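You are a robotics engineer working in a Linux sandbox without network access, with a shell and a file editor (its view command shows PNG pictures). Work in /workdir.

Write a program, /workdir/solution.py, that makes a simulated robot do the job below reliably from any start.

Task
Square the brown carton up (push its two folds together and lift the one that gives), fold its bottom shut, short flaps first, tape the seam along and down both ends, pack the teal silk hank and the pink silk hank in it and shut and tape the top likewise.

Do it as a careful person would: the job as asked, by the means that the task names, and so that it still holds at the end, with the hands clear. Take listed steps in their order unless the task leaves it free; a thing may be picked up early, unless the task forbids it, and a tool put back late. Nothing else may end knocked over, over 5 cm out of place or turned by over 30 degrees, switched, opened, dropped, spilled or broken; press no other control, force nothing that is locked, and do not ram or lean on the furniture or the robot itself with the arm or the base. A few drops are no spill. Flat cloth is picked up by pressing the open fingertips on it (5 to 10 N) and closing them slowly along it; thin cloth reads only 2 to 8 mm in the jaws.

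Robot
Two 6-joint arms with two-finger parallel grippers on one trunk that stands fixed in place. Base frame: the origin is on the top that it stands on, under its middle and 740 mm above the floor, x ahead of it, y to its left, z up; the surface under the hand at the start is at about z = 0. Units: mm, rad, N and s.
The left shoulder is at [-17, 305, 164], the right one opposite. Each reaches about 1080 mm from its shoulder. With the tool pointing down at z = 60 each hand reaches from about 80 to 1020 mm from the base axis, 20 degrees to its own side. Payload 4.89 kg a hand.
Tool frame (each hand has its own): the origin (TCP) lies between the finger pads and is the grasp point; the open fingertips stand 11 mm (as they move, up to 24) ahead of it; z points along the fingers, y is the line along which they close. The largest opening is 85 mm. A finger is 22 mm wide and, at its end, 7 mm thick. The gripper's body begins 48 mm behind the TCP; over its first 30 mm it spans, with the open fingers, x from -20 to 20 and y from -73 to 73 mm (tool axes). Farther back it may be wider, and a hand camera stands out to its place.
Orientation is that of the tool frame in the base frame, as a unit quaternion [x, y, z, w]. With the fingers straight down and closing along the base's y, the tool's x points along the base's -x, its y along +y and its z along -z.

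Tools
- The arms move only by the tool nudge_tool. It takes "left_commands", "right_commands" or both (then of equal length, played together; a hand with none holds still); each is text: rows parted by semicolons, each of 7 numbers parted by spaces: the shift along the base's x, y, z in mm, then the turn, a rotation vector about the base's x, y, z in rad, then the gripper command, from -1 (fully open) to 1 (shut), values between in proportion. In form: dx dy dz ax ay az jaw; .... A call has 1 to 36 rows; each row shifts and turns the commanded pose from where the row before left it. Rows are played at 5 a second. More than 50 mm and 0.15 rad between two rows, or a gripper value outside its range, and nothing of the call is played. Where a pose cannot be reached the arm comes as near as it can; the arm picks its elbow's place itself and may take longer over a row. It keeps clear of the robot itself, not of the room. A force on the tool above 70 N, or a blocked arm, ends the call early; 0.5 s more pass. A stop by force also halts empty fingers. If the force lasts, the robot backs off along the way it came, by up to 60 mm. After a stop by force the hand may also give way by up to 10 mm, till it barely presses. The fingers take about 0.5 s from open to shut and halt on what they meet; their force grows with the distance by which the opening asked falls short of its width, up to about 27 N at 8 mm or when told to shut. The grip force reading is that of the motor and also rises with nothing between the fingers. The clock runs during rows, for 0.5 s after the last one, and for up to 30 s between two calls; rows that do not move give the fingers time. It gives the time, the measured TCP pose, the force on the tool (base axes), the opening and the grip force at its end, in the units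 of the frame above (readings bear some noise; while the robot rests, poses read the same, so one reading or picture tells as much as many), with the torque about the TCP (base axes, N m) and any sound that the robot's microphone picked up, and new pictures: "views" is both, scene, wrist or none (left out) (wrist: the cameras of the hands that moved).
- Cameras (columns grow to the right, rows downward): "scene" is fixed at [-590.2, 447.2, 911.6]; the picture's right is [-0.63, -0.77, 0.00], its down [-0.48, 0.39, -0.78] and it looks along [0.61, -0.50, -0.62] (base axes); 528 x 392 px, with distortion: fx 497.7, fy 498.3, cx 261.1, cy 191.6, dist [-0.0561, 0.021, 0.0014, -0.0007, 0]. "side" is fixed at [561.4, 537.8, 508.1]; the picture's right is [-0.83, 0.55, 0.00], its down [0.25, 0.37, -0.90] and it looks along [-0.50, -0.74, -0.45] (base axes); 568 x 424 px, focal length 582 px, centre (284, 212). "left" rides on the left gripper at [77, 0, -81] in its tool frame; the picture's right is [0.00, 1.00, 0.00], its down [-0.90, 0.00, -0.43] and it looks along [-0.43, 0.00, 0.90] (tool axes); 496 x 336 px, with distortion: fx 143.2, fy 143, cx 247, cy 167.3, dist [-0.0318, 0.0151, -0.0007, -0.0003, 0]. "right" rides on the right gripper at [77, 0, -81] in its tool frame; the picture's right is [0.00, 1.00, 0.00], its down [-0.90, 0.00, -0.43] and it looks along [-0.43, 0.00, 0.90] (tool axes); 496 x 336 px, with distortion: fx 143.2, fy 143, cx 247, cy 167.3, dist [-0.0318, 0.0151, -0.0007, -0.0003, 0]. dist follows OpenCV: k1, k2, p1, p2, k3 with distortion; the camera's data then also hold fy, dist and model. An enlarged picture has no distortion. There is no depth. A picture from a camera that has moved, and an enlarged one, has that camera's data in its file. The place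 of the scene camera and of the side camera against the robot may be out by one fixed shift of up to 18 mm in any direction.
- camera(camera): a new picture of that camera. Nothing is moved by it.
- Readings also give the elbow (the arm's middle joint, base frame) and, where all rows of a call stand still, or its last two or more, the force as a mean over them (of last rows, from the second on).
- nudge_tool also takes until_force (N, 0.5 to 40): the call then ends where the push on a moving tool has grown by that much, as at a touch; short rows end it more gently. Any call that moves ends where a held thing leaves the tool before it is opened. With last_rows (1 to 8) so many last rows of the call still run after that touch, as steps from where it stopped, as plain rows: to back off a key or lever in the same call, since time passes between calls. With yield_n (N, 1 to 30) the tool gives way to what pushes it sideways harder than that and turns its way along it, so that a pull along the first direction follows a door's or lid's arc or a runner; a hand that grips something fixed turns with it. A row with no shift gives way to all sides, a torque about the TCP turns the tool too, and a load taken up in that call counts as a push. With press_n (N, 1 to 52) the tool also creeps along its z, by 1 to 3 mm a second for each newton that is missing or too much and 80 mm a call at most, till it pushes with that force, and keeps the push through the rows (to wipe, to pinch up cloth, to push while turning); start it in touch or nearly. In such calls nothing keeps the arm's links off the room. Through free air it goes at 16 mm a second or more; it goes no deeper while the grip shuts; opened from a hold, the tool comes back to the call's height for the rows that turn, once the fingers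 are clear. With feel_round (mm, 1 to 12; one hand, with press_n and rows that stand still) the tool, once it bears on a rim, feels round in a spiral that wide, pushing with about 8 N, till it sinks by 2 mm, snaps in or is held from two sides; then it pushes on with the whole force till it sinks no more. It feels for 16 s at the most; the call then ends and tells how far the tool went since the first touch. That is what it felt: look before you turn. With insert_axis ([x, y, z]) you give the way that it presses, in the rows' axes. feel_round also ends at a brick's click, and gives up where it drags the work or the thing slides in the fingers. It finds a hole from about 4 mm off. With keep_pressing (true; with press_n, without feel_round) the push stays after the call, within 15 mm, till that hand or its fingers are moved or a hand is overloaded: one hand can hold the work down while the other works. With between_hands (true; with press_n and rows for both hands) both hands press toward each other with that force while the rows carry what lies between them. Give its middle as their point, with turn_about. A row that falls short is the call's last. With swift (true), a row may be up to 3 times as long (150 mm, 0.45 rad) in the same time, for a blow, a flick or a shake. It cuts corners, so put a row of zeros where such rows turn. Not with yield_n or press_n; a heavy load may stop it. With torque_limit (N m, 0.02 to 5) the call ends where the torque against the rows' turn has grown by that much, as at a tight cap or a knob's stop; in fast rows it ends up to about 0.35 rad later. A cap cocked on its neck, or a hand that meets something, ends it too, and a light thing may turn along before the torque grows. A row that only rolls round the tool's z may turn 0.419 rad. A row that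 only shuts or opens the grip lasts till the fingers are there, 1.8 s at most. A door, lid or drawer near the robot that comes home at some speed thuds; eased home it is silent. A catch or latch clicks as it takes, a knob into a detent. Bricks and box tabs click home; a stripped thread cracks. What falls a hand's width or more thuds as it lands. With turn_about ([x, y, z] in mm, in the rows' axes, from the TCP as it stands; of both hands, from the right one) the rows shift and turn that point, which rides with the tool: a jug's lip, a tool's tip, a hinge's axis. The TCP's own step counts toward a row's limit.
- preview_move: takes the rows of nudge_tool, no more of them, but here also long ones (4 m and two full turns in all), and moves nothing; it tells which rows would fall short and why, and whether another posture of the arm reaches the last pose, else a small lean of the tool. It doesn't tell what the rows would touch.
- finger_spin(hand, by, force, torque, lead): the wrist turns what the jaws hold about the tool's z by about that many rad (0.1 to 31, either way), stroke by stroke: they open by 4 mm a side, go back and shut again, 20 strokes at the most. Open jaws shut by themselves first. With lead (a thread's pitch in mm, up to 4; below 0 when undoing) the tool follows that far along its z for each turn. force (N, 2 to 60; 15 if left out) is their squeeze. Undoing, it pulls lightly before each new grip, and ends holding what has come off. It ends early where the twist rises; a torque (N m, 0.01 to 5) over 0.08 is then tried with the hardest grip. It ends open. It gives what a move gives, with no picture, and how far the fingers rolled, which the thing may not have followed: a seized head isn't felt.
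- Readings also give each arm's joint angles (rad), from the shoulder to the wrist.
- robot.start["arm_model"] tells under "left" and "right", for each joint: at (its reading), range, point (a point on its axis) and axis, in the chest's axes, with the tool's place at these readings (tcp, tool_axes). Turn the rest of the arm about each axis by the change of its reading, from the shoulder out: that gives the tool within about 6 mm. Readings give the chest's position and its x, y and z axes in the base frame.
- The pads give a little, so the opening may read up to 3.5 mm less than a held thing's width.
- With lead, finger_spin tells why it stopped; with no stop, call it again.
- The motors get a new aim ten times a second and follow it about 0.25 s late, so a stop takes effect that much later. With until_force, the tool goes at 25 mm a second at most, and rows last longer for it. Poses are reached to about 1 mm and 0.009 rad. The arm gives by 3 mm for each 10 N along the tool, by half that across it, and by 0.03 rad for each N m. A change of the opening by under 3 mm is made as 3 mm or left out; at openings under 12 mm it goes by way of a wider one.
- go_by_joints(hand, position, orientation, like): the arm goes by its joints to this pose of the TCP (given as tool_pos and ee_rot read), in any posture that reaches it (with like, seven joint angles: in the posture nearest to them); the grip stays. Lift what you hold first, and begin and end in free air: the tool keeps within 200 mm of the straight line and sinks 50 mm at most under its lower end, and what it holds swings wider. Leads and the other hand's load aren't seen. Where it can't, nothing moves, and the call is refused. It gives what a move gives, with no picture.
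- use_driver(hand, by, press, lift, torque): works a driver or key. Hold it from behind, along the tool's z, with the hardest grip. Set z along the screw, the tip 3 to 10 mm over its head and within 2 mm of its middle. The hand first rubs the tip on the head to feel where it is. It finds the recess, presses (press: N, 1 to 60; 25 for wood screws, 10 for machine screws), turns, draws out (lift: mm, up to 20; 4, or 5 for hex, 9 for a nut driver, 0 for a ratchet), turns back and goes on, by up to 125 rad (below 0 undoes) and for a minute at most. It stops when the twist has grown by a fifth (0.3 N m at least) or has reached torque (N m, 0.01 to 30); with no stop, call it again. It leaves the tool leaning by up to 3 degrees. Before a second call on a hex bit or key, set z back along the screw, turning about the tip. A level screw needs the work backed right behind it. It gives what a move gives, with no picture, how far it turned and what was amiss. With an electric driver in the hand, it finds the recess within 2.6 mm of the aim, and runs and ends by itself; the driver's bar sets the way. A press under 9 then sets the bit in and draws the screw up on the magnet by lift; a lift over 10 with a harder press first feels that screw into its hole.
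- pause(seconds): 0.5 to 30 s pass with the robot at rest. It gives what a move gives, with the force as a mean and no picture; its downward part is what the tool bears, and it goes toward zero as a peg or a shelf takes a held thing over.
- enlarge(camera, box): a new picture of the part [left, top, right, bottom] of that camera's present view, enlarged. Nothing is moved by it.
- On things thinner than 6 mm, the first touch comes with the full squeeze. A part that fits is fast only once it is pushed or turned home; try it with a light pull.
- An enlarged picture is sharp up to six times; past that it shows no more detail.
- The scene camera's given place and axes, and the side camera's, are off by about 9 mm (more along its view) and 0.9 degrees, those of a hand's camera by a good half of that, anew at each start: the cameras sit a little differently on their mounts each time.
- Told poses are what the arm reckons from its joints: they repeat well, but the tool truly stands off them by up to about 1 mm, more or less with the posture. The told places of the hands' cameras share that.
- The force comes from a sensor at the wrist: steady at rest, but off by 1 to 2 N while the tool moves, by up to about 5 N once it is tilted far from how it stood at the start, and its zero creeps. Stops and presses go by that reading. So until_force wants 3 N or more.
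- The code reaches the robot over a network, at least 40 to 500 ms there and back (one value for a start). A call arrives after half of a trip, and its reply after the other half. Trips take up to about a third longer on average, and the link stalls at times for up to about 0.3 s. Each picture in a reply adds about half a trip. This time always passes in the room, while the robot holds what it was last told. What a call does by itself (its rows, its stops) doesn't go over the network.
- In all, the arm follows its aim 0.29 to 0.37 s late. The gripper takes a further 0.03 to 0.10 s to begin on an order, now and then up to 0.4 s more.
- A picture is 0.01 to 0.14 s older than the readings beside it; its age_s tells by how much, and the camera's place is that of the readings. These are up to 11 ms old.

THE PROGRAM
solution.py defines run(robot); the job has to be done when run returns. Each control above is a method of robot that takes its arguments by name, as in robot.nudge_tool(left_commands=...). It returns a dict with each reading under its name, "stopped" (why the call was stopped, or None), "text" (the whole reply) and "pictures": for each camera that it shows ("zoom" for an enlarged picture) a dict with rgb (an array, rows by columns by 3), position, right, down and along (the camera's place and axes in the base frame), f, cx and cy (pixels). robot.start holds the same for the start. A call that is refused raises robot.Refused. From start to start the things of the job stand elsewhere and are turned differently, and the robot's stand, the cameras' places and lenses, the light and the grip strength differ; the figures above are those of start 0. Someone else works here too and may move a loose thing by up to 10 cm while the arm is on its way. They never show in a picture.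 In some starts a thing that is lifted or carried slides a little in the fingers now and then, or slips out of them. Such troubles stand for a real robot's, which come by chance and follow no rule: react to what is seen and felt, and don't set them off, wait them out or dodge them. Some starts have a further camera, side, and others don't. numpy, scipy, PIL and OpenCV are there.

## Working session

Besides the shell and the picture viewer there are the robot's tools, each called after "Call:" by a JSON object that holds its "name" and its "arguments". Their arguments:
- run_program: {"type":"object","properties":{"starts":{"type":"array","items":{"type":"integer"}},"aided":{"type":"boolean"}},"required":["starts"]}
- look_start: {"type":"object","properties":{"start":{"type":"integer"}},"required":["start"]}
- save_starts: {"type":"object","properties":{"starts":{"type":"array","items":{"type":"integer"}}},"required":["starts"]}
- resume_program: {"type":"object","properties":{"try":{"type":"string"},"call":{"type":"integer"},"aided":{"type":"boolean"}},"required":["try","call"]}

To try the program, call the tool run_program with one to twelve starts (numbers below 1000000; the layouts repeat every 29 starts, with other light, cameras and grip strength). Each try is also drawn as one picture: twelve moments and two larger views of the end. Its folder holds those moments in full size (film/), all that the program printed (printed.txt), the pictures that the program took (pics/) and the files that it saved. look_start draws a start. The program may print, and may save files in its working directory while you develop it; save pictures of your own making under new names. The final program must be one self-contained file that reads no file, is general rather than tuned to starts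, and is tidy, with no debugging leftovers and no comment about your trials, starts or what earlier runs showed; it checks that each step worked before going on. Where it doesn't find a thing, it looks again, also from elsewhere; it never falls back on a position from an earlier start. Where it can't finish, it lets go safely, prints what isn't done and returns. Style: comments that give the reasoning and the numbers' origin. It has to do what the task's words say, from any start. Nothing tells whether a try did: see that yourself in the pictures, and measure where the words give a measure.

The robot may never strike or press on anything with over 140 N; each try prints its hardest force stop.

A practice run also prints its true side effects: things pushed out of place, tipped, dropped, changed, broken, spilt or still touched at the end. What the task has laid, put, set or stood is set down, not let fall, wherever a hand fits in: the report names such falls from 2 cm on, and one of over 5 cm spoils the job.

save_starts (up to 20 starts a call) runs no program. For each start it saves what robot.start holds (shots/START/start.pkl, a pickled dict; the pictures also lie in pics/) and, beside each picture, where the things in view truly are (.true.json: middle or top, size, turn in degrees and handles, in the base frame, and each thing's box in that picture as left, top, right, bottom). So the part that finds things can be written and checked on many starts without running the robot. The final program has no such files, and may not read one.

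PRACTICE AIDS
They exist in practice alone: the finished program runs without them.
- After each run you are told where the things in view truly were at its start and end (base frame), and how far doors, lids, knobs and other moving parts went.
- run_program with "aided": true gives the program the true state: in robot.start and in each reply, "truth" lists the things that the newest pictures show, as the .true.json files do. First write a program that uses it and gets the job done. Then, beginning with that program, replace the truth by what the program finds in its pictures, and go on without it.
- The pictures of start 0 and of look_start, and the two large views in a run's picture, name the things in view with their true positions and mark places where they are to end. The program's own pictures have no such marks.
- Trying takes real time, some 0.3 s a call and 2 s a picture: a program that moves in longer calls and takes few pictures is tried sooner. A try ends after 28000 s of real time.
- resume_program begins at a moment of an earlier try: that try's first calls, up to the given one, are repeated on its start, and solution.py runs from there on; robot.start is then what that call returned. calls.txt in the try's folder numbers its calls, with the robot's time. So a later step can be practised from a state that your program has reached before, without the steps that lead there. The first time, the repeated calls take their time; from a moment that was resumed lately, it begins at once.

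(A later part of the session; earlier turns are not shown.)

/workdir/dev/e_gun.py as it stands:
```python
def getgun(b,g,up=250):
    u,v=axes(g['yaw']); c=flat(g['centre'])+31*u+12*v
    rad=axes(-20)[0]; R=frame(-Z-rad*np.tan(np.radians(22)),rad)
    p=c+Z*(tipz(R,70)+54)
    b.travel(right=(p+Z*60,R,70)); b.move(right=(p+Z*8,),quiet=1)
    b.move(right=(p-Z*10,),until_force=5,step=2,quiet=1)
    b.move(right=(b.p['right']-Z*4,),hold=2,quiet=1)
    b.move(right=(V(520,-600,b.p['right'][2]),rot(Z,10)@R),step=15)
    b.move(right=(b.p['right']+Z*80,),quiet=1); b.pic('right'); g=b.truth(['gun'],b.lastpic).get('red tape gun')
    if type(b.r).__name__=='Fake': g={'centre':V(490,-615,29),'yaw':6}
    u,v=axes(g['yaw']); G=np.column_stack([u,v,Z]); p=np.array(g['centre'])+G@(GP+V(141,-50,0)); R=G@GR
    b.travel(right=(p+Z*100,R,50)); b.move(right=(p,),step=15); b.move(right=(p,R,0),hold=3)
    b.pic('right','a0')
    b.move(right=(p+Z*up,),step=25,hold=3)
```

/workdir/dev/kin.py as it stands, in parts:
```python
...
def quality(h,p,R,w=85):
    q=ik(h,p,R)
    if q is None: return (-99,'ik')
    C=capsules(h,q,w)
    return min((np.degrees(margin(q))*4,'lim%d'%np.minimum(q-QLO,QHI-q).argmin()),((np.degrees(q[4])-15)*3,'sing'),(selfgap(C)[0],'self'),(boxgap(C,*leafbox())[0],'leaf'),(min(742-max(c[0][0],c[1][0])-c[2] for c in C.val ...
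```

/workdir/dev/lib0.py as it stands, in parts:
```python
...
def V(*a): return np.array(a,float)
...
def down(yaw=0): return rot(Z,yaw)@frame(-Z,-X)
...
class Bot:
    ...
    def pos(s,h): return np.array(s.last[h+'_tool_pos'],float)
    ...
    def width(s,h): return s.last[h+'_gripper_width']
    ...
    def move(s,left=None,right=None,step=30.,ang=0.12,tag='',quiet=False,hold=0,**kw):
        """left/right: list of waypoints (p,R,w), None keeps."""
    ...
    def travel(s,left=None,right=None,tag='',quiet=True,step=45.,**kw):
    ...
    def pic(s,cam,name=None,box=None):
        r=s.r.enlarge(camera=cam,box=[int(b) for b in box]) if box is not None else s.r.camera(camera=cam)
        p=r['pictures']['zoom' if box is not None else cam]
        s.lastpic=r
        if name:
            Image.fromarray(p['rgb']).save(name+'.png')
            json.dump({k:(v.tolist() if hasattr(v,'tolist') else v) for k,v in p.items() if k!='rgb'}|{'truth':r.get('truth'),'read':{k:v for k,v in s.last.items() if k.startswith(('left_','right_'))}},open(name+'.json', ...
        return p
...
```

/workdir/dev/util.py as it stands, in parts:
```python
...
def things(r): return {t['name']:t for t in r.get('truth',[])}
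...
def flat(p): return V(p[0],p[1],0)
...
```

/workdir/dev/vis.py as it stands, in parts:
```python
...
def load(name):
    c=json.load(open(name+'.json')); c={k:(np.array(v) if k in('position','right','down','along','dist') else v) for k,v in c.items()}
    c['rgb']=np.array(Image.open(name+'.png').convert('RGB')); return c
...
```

Call:
{"name": "run_program", "arguments": {"starts": [8,1,2,3,4], "aided": true}}

```text
start 8: the program ran to its end; ended at 369 s after 258 calls; force stops 0; side effects: post gun is still touched; picture: runs/048_start8/film.png
truly, at the start (base frame, mm): teal silk hank middle [187.0, 208.0, 27.0], turned 5.0 degrees; brown carton inside top [168.0, -72.0, 79.0], turned -95.0 degrees; pink silk hank middle [195.0, 123.0, 27.0], turned 5.0 degrees; carton leaflet middle [504.0, -201.0, 133.0], turned -94.0 degrees; blue towel middle [290.0, 366.0, 26.0], its own corners [[234.0, 280.0, 9.0], [267.0, 335.0, 1.0], [325.0, 450.0, 1.0], [230.0, 330.0, 14.0]], 16% lying open; brown carton left top flap middle [290.0, -47.0, 8.0], turned to 0.0 degrees (shut 90.0, open 0.0); brown carton front top flap middle [291.0, -82.0, 2.0], turned to 0.0 degrees (shut 90.0, open 0.0); brown carton back top flap middle [278.0, -232.0, 11.0], turned to 0.0 degrees (shut 90.0, open 0.0)
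truly, at the end (base frame, mm): teal silk hank middle [187.0, 208.0, 27.0], turned 5.0 degrees; brown carton inside top [168.0, -72.0, 79.0], turned -95.0 degrees; pink silk hank middle [195.0, 123.0, 27.0], turned 5.0 degrees; red tape gun middle [459.0, -662.0, 66.0], turned 0.0 degrees; blue towel middle [290.0, 366.0, 26.0], its own corners [[234.0, 280.0, 9.0], [267.0, 335.0, 1.0], [325.0, 450.0, 1.0], [230.0, 330.0, 14.0]], 16% lying open; brown carton right top flap middle [271.0, -266.0, 4.0], turned to -0.0 degrees (shut 90.0, open 0.0)
truly, parts that move: brown carton left top flap turns from 90 (shut) to 0 (open) degrees: 0 at the start, 0 to 0 on the way, 0 at the end; brown carton front top flap turns from 90 (shut) to 0 (open) degrees: 0 at the start, 0 to 0 on the way, 0 at the end; brown carton back top flap turns from 90 (shut) to 0 (open) degrees: 0 at the start, 0 to 0 on the way, 0 at the end; brown carton right wall turns from 90 (shut) to 0 (open) degrees: 2 at the start, 2 to 2 on the way, 2 at the end; brown carton right bottom flap turns from 90 (shut) to 0 (open) degrees: -0 at the start, -0 to -0 on the way, -0 at the end; brown carton right top flap turns from 90 (shut) to 0 (open) degrees: -0 at the start, -0 to -0 on the way, -0 at the end; brown carton back wall turns from 90 (shut) to 0 (open) degrees: 178 at the start, 178 to 178 on the way, 178 at the end; brown carton back bottom flap turns from 90 (shut) to 0 (open) degrees: 0 at the start, 0 to 0 on the way, 0 at the end

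start 1: the program ran to its end; ended at 418 s after 244 calls; force stops 0; side effects: post gun is still touched; picture: runs/048_start1/film.png
truly, at the start (base frame, mm): brown carton middle [180.0, -176.0, 2.0], turned -76.0 degrees; teal silk hank middle [229.0, 68.0, 27.0], turned -160.0 degrees; brown carton inside top [142.0, -186.0, 79.0], turned -76.0 degrees; pink silk hank middle [200.0, 149.0, 27.0], turned -160.0 degrees; carton leaflet middle [468.0, -302.0, 133.0], turned -84.0 degrees; brown carton left top flap middle [249.0, -122.0, 8.0], turned to 0.0 degrees (shut 90.0, open 0.0); brown carton front top flap middle [261.0, -155.0, 2.0], turned to 0.0 degrees (shut 90.0, open 0.0); order board middle [214.0, 108.0, 3.0], turned 110.0 degrees; brown carton left wall middle [171.0, -142.0, 8.0], turned to 2.0 degrees (shut 90.0, open 0.0); brown carton back top flap middle [298.0, -300.0, 11.0], turned to 0.0 degrees (shut 90.0, open 0.0)
truly, at the end (base frame, mm): brown carton middle [180.0, -176.0, 2.0], turned -76.0 degrees; teal silk hank middle [229.0, 68.0, 27.0], turned -160.0 degrees; brown carton inside top [142.0, -186.0, 79.0], turned -76.0 degrees; pink silk hank middle [200.0, 149.0, 27.0], turned -160.0 degrees; red tape gun middle [461.0, -663.0, 83.0], turned 0.0 degrees; carton leaflet middle [468.0, -302.0, 133.0], turned -84.0 degrees; brown carton right top flap middle [303.0, -335.0, 4.0], turned to -0.0 degrees (shut 90.0, open 0.0); brown carton left top flap middle [249.0, -122.0, 8.0], turned to 0.0 degrees (shut 90.0, open 0.0); brown carton right wall middle [226.0, -355.0, 4.0], turned to 2.0 degrees (shut 90.0, open 0.0); brown carton front top flap middle [261.0, -155.0, 2.0], turned to 0.0 degrees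 (shut 90.0, open 0.0); brown carton back top flap middle [298.0, -300.0, 11.0], turned to 0.0 degrees (shut 90.0, open 0.0); order board middle [214.0, 108.0, 3.0], turned 110.0 degrees; brown carton back wall middle [217.0, -321.0, 11.0], turned to 178.0 degrees (shut 90.0, open 0.0); brown carton left wall middle [171.0, -142.0, 8.0], turned to 2.0 degrees (shut 90.0, open 0.0); brown carton back bottom flap middle [136.0, -342.0, 11.0], turned to 0.0 degrees (shut 90.0, open 0.0)
truly, parts that move: brown carton left top flap turns from 90 (shut) to 0 (open) degrees: 0 at the start, 0 to 0 on the way, 0 at the end; brown carton front top flap turns from 90 (shut) to 0 (open) degrees: 0 at the start, 0 to 0 on the way, 0 at the end; brown carton left wall turns from 90 (shut) to 0 (open) degrees: 2 at the start, 2 to 2 on the way, 2 at the end; brown carton back top flap turns from 90 (shut) to 0 (open) degrees: 0 at the start, 0 to 0 on the way, 0 at the end; left window sash turns from 0 (shut) to 80 (open) degrees: 0 at the start, 0 to 0 on the way, 0 at the end; brown carton back wall turns from 90 (shut) to 0 (open) degrees: 178 at the start, 178 to 178 on the way, 178 at the end; brown carton right top flap turns from 90 (shut) to 0 (open) degrees: -0 at the start, -0 to -0 on the way, -0 at the end; brown carton right wall turns from 90 (shut) to 0 (open) degrees: 2 at the start, 2 to 2 on the way, 2 at the end

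start 2: the program ran to its end; ended at 462 s after 285 calls; force stops 0; side effects: post gun is still touched; picture: runs/048_start2/film.png
truly, at the start (base frame, mm): brown carton middle [163.0, -174.0, 2.0], turned -84.0 degrees; teal silk hank middle [243.0, 109.0, 27.0], turned -79.0 degrees; brown carton inside top [124.0, -178.0, 79.0], turned -84.0 degrees; pink silk hank middle [159.0, 92.0, 27.0], turned -79.0 degrees; carton leaflet middle [494.0, -242.0, 133.0], turned -99.0 degrees; red tape gun middle [183.0, -546.0, 29.0], turned -2.0 degrees; brown carton back top flap middle [262.0, -314.0, 11.0], turned to 0.0 degrees (shut 90.0, open 0.0); brown carton back wall middle [179.0, -323.0, 11.0], turned to 178.0 degrees (shut 90.0, open 0.0)
truly, at the end (base frame, mm): brown carton middle [163.0, -174.0, 2.0], turned -84.0 degrees; teal silk hank middle [243.0, 109.0, 27.0], turned -79.0 degrees; brown carton inside top [124.0, -178.0, 79.0], turned -84.0 degrees; pink silk hank middle [159.0, 92.0, 27.0], turned -79.0 degrees; red tape gun middle [460.0, -663.0, 83.0], turned 0.0 degrees; brown carton right top flap middle [262.0, -349.0, 4.0], turned to -0.0 degrees (shut 90.0, open 0.0); carton leaflet middle [494.0, -242.0, 133.0], turned -99.0 degrees; brown carton back top flap middle [262.0, -314.0, 11.0], turned to 0.0 degrees (shut 90.0, open 0.0); brown carton back wall middle [179.0, -323.0, 11.0], turned to 178.0 degrees (shut 90.0, open 0.0)
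truly, parts that move: brown carton back top flap turns from 90 (shut) to 0 (open) degrees: 0 at the start, 0 to 0 on the way, 0 at the end; brown carton back wall turns from 90 (shut) to 0 (open) degrees: 178 at the start, 178 to 178 on the way, 178 at the end; brown carton right top flap turns from 90 (shut) to 0 (open) degrees: -0 at the start, -0 to -0 on the way, -0 at the end; brown carton right wall turns from 90 (shut) to 0 (open) degrees: 2 at the start, 2 to 2 on the way, 2 at the end; brown carton back bottom flap turns from 90 (shut) to 0 (open) degrees: 0 at the start, 0 to 0 on the way, 0 at the end; brown carton front top flap turns from 90 (shut) to 0 (open) degrees: 0 at the start, 0 to 0 on the way, 0 at the end; brown carton front bottom flap turns from 90 (shut) to 0 (open) degrees: 0 at the start, 0 to 0 on the way, 0 at the end; brown carton left wall turns from 90 (shut) to 0 (open) degrees: 2 at the start, 2 to 2 on the way, 2 at the end

start 3: the program ran to its end; ended at 477 s after 300 calls; force stops 0; side effects: post gun is still touched; picture: runs/048_start3/film.png
truly, at the start (base frame, mm): brown carton middle [95.0, -197.0, 2.0], turned -67.0 degrees; teal silk hank middle [112.0, 214.0, 27.0], turned 3.0 degrees; brown carton inside top [59.0, -213.0, 79.0], turned -67.0 degrees; pink silk hank middle [117.0, 128.0, 27.0], turned 3.0 degrees; carton leaflet middle [474.0, -265.0, 133.0], turned -91.0 degrees; red tape gun middle [159.0, -586.0, 29.0], turned 3.0 degrees; brown carton left top flap middle [155.0, -134.0, 8.0], turned to 0.0 degrees (shut 90.0, open 0.0); brown carton front top flap middle [172.0, -164.0, 2.0], turned to 0.0 degrees (shut 90.0, open 0.0)
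truly, at the end (base frame, mm): brown carton middle [95.0, -197.0, 2.0], turned -67.0 degrees; teal silk hank middle [112.0, 214.0, 27.0], turned 3.0 degrees; brown carton inside top [59.0, -213.0, 79.0], turned -67.0 degrees; pink silk hank middle [117.0, 128.0, 27.0], turned 3.0 degrees; red tape gun middle [460.0, -663.0, 85.0], turned 0.0 degrees; carton leaflet middle [474.0, -265.0, 133.0], turned -91.0 degrees; dowel rack middle [405.0, -760.0, -264.0], turned -90.0 degrees; stave rack middle [380.0, -530.0, -264.0], turned -90.0 degrees; brown carton right top flap middle [242.0, -336.0, 4.0], turned to -0.0 degrees (shut 90.0, open 0.0); brown carton left top flap middle [155.0, -134.0, 8.0], turned to 0.0 degrees (shut 90.0, open 0.0); brown carton back top flap middle [231.0, -302.0, 11.0], turned to 0.0 degrees (shut 90.0, open 0.0); brown carton front top flap middle [172.0, -164.0, 2.0], turned to 0.0 degrees (shut 90.0, open 0.0); brown carton back wall middle [154.0, -335.0, 11.0], turned to 178.0 degrees (shut 90.0, open 0.0)
truly, parts that move: brown carton left top flap turns from 90 (shut) to 0 (open) degrees: 0 at the start, 0 to 0 on the way, 0 at the end; brown carton front top flap turns from 90 (shut) to 0 (open) degrees: 0 at the start, 0 to 0 on the way, 0 at the end; brown carton right top flap turns from 90 (shut) to 0 (open) degrees: -0 at the start, -0 to -0 on the way, -0 at the end; brown carton right wall turns from 90 (shut) to 0 (open) degrees: 2 at the start, 2 to 2 on the way, 2 at the end; brown carton back top flap turns from 90 (shut) to 0 (open) degrees: 0 at the start, 0 to 0 on the way, 0 at the end; brown carton back bottom flap turns from 90 (shut) to 0 (open) degrees: 0 at the start, 0 to 0 on the way, 0 at the end;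 brown carton back wall turns from 90 (shut) to 0 (open) degrees: 178 at the start, 178 to 178 on the way, 178 at the end; brown carton front bottom flap turns from 90 (shut) to 0 (open) degrees: 0 at the start, 0 to 0 on the way, 0 at the end

start 4: the program ran to its end; ended at 342 s after 236 calls; force stops 0; side effects: post gun is still touched; picture: runs/048_start4/film.png
truly, at the start (base frame, mm): brown carton middle [168.0, -131.0, 2.0], turned -111.0 degrees; teal silk hank middle [232.0, 165.0, 27.0], turned -63.0 degrees; brown carton inside top [131.0, -117.0, 79.0], turned -111.0 degrees; pink silk hank middle [156.0, 126.0, 27.0], turned -63.0 degrees; carton leaflet middle [503.0, -190.0, 133.0], turned -106.0 degrees; blue towel middle [290.0, 366.0, 26.0], its own corners [[234.0, 280.0, 9.0], [267.0, 335.0, 1.0], [325.0, 450.0, 1.0], [230.0, 330.0, 14.0]], 16% lying open; brown carton back top flap middle [192.0, -301.0, 11.0], turned to 0.0 degrees (shut 90.0, open 0.0); brown carton front top flap middle [246.0, -161.0, 2.0], turned to 0.0 degrees (shut 90.0, open 0.0); brown carton left top flap middle [255.0, -127.0, 8.0], turned to 0.0 degrees (shut 90.0, open 0.0)
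truly, at the end (base frame, mm): brown carton middle [168.0, -131.0, 2.0], turned -111.0 degrees; teal silk hank middle [232.0, 165.0, 27.0], turned -63.0 degrees; brown carton inside top [131.0, -117.0, 79.0], turned -111.0 degrees; pink silk hank middle [156.0, 126.0, 27.0], turned -63.0 degrees; red tape gun middle [457.0, -654.0, 85.0], turned 8.0 degrees; blue towel middle [290.0, 366.0, 26.0], its own corners [[234.0, 280.0, 9.0], [267.0, 335.0, 1.0], [325.0, 450.0, 1.0], [230.0, 330.0, 14.0]], 16% lying open; brown carton back top flap middle [192.0, -301.0, 11.0], turned to 0.0 degrees (shut 90.0, open 0.0)
truly, parts that move: brown carton back top flap turns from 90 (shut) to 0 (open) degrees: 0 at the start, 0 to 0 on the way, 0 at the end; brown carton front top flap turns from 90 (shut) to 0 (open) degrees: 0 at the start, 0 to 0 on the way, 0 at the end; brown carton left top flap turns from 90 (shut) to 0 (open) degrees: 0 at the start, 0 to 0 on the way, 0 at the end; brown carton right top flap turns from 90 (shut) to 0 (open) degrees: -0 at the start, -0 to -0 on the way, -0 at the end; brown carton back wall turns from 90 (shut) to 0 (open) degrees: 178 at the start, 178 to 178 on the way, 178 at the end; brown carton back bottom flap turns from 90 (shut) to 0 (open) degrees: 0 at the start, 0 to 0 on the way, 0 at the end
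```

```bash
cd /workdir; for d in $(ls -d runs/* | sort -V | tail -5); do echo $d; grep -v '^ *$' $d/printed.txt; done
```

```text
runs/048_start1
lift@34 258,122 258,122 246,122 238,122 239,122 258,122 245,122 257,122 257,122 254,122 257,122 244,122 240,122 257,122 243,122 258,122 229,122 229,122 229,122 238,122 DROP@396 ([498.0, -655.0, 29.0], -6.0, 0) 416.8
runs/048_start2
lift@31 256,125 256,126 256,126 256,126 256,126 DROP@107 ([514.0, -703.0, 29.0], 31.0, 0) DROP@123 ([491.0, -693.0, 29.0], 22.0, 0) DROP@143 ([507.0, -707.0, 29.0], 25.0, 0) 257,126 257,126 257,128 257,129 257,129 257,129 257,129 257,129 257,129 256,133 DROP@329 ([447.0, -688.0, 29.0], 10.0, 0) 257,126 257,130 DROP@384 ([453.0, -688.0, 29.0], 16.0, 0) 257,126 258,126 DROP@421 ([442.0, -707.0, 29.0], 12.0, 0) DROP@440 ([513.0, -721.0, 29.0], 44.0, 0) 460.5
runs/048_start3
lift@32 256,126 255,126 DROP@63 ([474.0, -704.0, 29.0], 30.0, 0) 255,126 255,126 254,126 DROP@121 ([535.0, -680.0, 29.0], 1.0, 0) 254,134 252,135 DROP@161 ([451.0, -701.0, 29.0], 17.0, 0) DROP@176 ([487.0, -688.0, 29.0], 13.0, 0) 255,128 255,128 254,127 DROP@239 ([492.0, -687.0, 29.0], 8.0, 0) DROP@252 ([526.0, -680.0, 29.0], 5.0, 0) 255,125 254,125 255,125 255,125 DROP@336 ([473.0, -696.0, 29.0], 10.0, 0) 255,125 DROP@354 ([503.0, -682.0, 29.0], 16.0, 0) 255,126 255,126 255,126 254,126 DROP@436 ([520.0, -652.0, 29.0], 12.0, 0) 255,126 475.7
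runs/048_start4
lift@30 257,121 257,121 257,120 257,120 257,115 257,120 257,120 257,120 256,120 256,120 256,120 256,115 256,115 256,120 256,120 256,120 256,120 256,120 256,119 256,119 340.4
runs/048_start8
lift@31 242,125 242,125 242,125 220,130 220,130 231,119 232,123 231,121 232,124 232,123 DROP@179 ([497.0, -650.0, 29.0], 6.0, 0) 256,125 256,125 DROP@211 ([444.0, -692.0, 29.0], 24.0, 0) 228,112 230,116 230,117 230,116 DROP@294 ([513.0, -626.0, 29.0], -14.0, 0) 231,120 230,119 231,120 231,121 367.4
```

```bash
cd /workdir/dev; cp e.py e_slip.py; cat > e.py <<'E'
def main(robot):
    b=Bot(robot); T=things(robot.start)
    import io,contextlib
    out=[]
    def pick():
        b.goon=True
        b.travel(left=(V(330,150,250),down(0),70)); b.pic('scene'); g=things(b.lastpic).get('teal silk hank')
        if g is None: b.pic('left'); g=things(b.lastpic)['teal silk hank']
        R=max((down(g['yaw']+k) for k in (0,180)),key=lambda R:quality('left',np.array(g['centre']),R)[0]); p=np.array(g['centre'])+Z*2
        b.travel(left=(p+Z*100,R,70)); b.move(left=(p,)); b.move(left=(p,R,0),hold=3); out.append('w%.1f'%b.width('left')); b.move(left=(p+Z*100,)); b.travel(left=(V(380,150,80),down(0))); b.goon=False
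    with contextlib.redirect_stdout(io.StringIO()):
      try:
        b.move(left=(flat(b.p['left'])+Z*340,),quiet=1); pick(); b.pic('left','a0')
        out.append('lift@%d'%b.last['t'])
        for k in range(150):
            try: b.move(left=(V(380,150,45) if k%2 else V(460,190,125),),step=30,quiet=1)
            except RuntimeError as ex: out.append('DROP@%d'%b.last['t']); b.move(left=(b.p['left']+Z*100,)); pick()
            if k%5==0: b.pic('left'); g=things(b.lastpic).get('teal silk hank'); out+=[str((np.array(g['centre'])-b.pos('left')).round().astype(int))] if g else []
      except Exception as ex: out.append(str(ex))
    print(' '.join(out),b.last['t'])
E
./mk lib0.py kin.py util.py e_sq2.py e_gun.py e.py
```

```text
(no output)
```

Call:
{"name": "run_program", "arguments": {"starts": [2,3], "aided": true}}

```text
start 2: the program ran to its end; ended at 173 s after 116 calls; force stops 0; side effects: none; picture: runs/049_start2/film.png
truly, at the start (base frame, mm): brown carton middle [163.0, -174.0, 2.0], turned -84.0 degrees; teal silk hank middle [243.0, 109.0, 27.0], turned -79.0 degrees; brown carton inside top [124.0, -178.0, 79.0], turned -84.0 degrees; pink silk hank middle [159.0, 92.0, 27.0], turned -79.0 degrees; carton leaflet middle [494.0, -242.0, 133.0], turned -99.0 degrees; red tape gun middle [183.0, -546.0, 29.0], turned -2.0 degrees; brown carton back top flap middle [262.0, -314.0, 11.0], turned to 0.0 degrees (shut 90.0, open 0.0); brown carton back wall middle [179.0, -323.0, 11.0], turned to 178.0 degrees (shut 90.0, open 0.0)
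truly, at the end (base frame, mm): brown carton middle [163.0, -174.0, 2.0], turned -84.0 degrees; teal silk hank middle [428.0, 157.0, 22.0], turned 0.0 degrees; brown carton inside top [124.0, -178.0, 79.0], turned -84.0 degrees; pink silk hank middle [159.0, 92.0, 27.0], turned -79.0 degrees; order board middle [201.0, 101.0, 3.0], turned -169.0 degrees; blue towel middle [290.0, 366.0, 26.0], its own corners [[234.0, 280.0, 9.0], [267.0, 335.0, 1.0], [325.0, 450.0, 1.0], [230.0, 330.0, 14.0]], 16% lying open; carton leaflet middle [494.0, -242.0, 133.0], turned -99.0 degrees; brown carton left top flap middle [239.0, -130.0, 8.0], turned to 0.0 degrees (shut 90.0, open 0.0); red tape gun middle [183.0, -546.0, 29.0], turned -2.0 degrees; brown carton back top flap middle [262.0, -314.0, 11.0], turned to 0.0 degrees (shut 90.0, open 0.0); brown carton front top flap middle [246.0, -165.0, 2.0], turned to 0.0 degrees (shut 90.0, open 0.0); brown carton left wall middle [159.0, -139.0, 8.0], turned to 2.0 degrees (shut 90.0, open 0.0); brown carton back wall middle [179.0, -323.0, 11.0], turned to 178.0 degrees (shut 90.0, open 0.0)
truly, parts that move: brown carton back top flap turns from 90 (shut) to 0 (open) degrees: 0 at the start, 0 to 0 on the way, 0 at the end; brown carton back wall turns from 90 (shut) to 0 (open) degrees: 178 at the start, 178 to 178 on the way, 178 at the end; brown carton left top flap turns from 90 (shut) to 0 (open) degrees: 0 at the start, 0 to 0 on the way, 0 at the end; brown carton front top flap turns from 90 (shut) to 0 (open) degrees: 0 at the start, 0 to 0 on the way, 0 at the end; brown carton left wall turns from 90 (shut) to 0 (open) degrees: 2 at the start, 2 to 2 on the way, 2 at the end; brown carton left bottom flap turns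 from 90 (shut) to 0 (open) degrees: 0 at the start, 0 to 0 on the way, 0 at the end; brown carton front bottom flap turns from 90 (shut) to 0 (open) degrees: 0 at the start, 0 to 0 on the way, 0 at the end

start 3: the program ran to its end; ended at 7 s after 5 calls; force stops 0; side effects: none; picture: runs/049_start3/film.png
truly, at the start (base frame, mm): brown carton middle [95.0, -197.0, 2.0], turned -67.0 degrees; teal silk hank middle [112.0, 214.0, 27.0], turned 3.0 degrees; brown carton inside top [59.0, -213.0, 79.0], turned -67.0 degrees; pink silk hank middle [117.0, 128.0, 27.0], turned 3.0 degrees; carton leaflet middle [474.0, -265.0, 133.0], turned -91.0 degrees; red tape gun middle [159.0, -586.0, 29.0], turned 3.0 degrees; brown carton left top flap middle [155.0, -134.0, 8.0], turned to 0.0 degrees (shut 90.0, open 0.0); brown carton front top flap middle [172.0, -164.0, 2.0], turned to 0.0 degrees (shut 90.0, open 0.0)
truly, at the end (base frame, mm): brown carton middle [95.0, -197.0, 2.0], turned -67.0 degrees; teal silk hank middle [112.0, 214.0, 27.0], turned 3.0 degrees; brown carton inside top [59.0, -213.0, 79.0], turned -67.0 degrees; pink silk hank middle [117.0, 128.0, 27.0], turned 3.0 degrees; order board middle [114.0, 171.0, 3.0], turned -87.0 degrees; blue towel middle [290.0, 366.0, 26.0], its own corners [[234.0, 280.0, 9.0], [267.0, 335.0, 1.0], [325.0, 450.0, 1.0], [230.0, 330.0, 14.0]], 16% lying open; red tape gun middle [159.0, -586.0, 29.0], turned 3.0 degrees; brown carton left top flap middle [155.0, -134.0, 8.0], turned to 0.0 degrees (shut 90.0, open 0.0); brown carton left wall middle [82.0, -165.0, 8.0], turned to 2.0 degrees (shut 90.0, open 0.0); brown carton front top flap middle [172.0, -164.0, 2.0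], turned to 0.0 degrees (shut 90.0, open 0.0); brown carton left bottom flap middle [8.0, -197.0, 8.0], turned to 0.0 degrees (shut 90.0, open 0.0); carton leaflet middle [474.0, -265.0, 133.0], turned -91.0 degrees
truly, parts that move: brown carton left top flap turns from 90 (shut) to 0 (open) degrees: 0 at the start, 0 to 0 on the way, 0 at the end; brown carton front top flap turns from 90 (shut) to 0 (open) degrees: 0 at the start, 0 to 0 on the way, 0 at the end; brown carton left wall turns from 90 (shut) to 0 (open) degrees: 2 at the start, 2 to 2 on the way, 2 at the end; brown carton left bottom flap turns from 90 (shut) to 0 (open) degrees: 0 at the start, 0 to 0 on the way, 0 at the end
```

```bash
cd /workdir; for d in $(ls -d runs/* | sort -V | tail -2); do echo $d; grep -v '^ *$' $d/printed.txt; done
```

```text
runs/049_start2
w48.0 lift@14 [ 0  0 -2] [-1  0 -2] [  2  -1 -30] DROP@39 w48.0 [-1  0 -2] [ 0  0 -2] [ 0  0 -2] DROP@83 w48.8 [ 0  0 -2] [ 0  0 -2] [ 0  0 -2] [ 1  0 -2] [ 1  0 -2] [ 0  0 -2] [ 1  0 -2] [ 0  0 -2] [ 1  0 -2] DROP@170 stopped in row 3 (left hand): the held thing left the tool; the commanded pose is now the measured one 172.2
runs/049_start3
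unreachable left [112. 214.  29.] [ 36.7 -35.1 163.  127.8  90.   39.7] 5.3
```

```bash
cd /workdir; ls runs/028_start8; grep -v '^ *$' runs/027_start8/printed.txt | cut -c1-200 | tail -22; python3 - <<'E'
import pickle,numpy as np
P=np.array([[*(s:=pickle.load(open(f'shots/{k}/start.pkl','rb')))['left_tool_pos'],*s['right_tool_pos'],*s['chest position']] for k in range(29)])
print(P.min(0),P.max(0)); print(s.keys())
E
```

```text
a1.json
a1.png
a2.json
a2.png
a3.json
a3.png
calls.txt
film
film.png
last0.pkl
pics
printed.txt
solution.py
state.pkl
    T  carton leaflet: [629.0, 289.0, 133.0] yaw-91.0 tilt0;
[27.7]  | l [ 203.2 -125.8   22.7] e[ 0.2 -0.5  7.7] a0.6 F[-0.4  1.3  2.6] w85.1 TOUCH
    T  brown carton inside: [360.0, -90.0, 79.0] yaw-79.0 tiltNone;
[46.1]  | l [374.7  39.   22.7] e[-2.5 10.5 -0.3] a2.1 F[-6.8 35.7 10.3] w40.6 | r [ 450.9 -344.    25.2] e[  3.5 -11.3   2.4] a1.9 F[  6.7 -39.7   0.9] w38.7
[48.4]  | r [ 450.3 -341.    46.5] e[  3.4 -10.7   4.1] a2.0 F[  7.3 -39.3   4.3] w38.7
[52.9]  | l [372.3  51.9  23.7] e[-0.3 -0.2 -0.6] a0.8 F[1.9 1.3 3.9] w40.3 | r [ 413.4 -156.8  161.7] e[0.1 0.3 1.2] a0.3 F[ 1.5 -2.   0.4] w39.7
     {'left wall': 109} [([362.0, -92.0, 86.0], -79.0, None)]
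[59.2]  | r [399.9 -87.6 120.8] e[  2.4 -11.8  15.6] a0.3 F[ 2.1 -1.3 -1. ] w39.7 TOUCH
     {'left wall': 135} [([360.0, -80.0, 79.0], -79.0, None)]
[62.8]  | r [ 430.9 -246.4  157.4] e[ 0.2  0.4 -0. ] a0.1 F[ 0.7  0.  -0.4] w39.7
     {'left wall': 80} [([360.0, -79.0, 79.0], -79.0, None)]
^^^^^^
  File "solution.py", line 54, in move
    return s.play(seq+[seq[-1]]*hold,tag,quiet,**kw)
           ~~~~~~^^^^^^^^^^^^^^^^^^^^^^^^^^^^^^^^^^^
  File "solution.py", line 91, in play
    W=list(seq[0]); s.check(seq)
                    ~~~~~~~^^^^^
  File "solution.py", line 82, in check
    if margin(q)<0.02: raise RuntimeError(f'unreachable {h} {p} {q if q is None else np.degrees(q)}')
                       ^^^^^^^^^^^^^^^^^^^^^^^^^^^^^^^^^^^^^^^^^^^^^^^^^^^^^^^^^^^^^^^^^^^^^^^^^^^^^^
RuntimeError: unreachable right [ 423.2 -229.4   80.9] [ -23.     9.1  164.5  194.    40.8 -127.2]
[ 3.854e+02 -5.130e+01  2.337e+02  3.819e+02 -6.672e+02  2.510e+02
 -3.000e-01 -1.000e-01  1.638e+02] [ 6.418e+02  3.586e+02  3.402e+02  6.279e+02 -1.089e+02  3.415e+02
  3.000e-01  3.000e-01  1.642e+02]
dict_keys(['stopped', 'text', 't', 'left_tool_pos', 'left_ee_rot', 'left_wrist_force', 'left_wrist_torque', 'left_gripper_width', 'left_finger_force', 'left_joint angles', 'left_elbow', 'right_tool_pos', 'right_ee_rot', 'right_wrist_force', 'right_wrist_torque', 'right_gripper_width', 'right_finger_force', 'right_joint angles', 'right_elbow', 'chest position', 'chest axes', 'pictures', 'arm_model'])
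```

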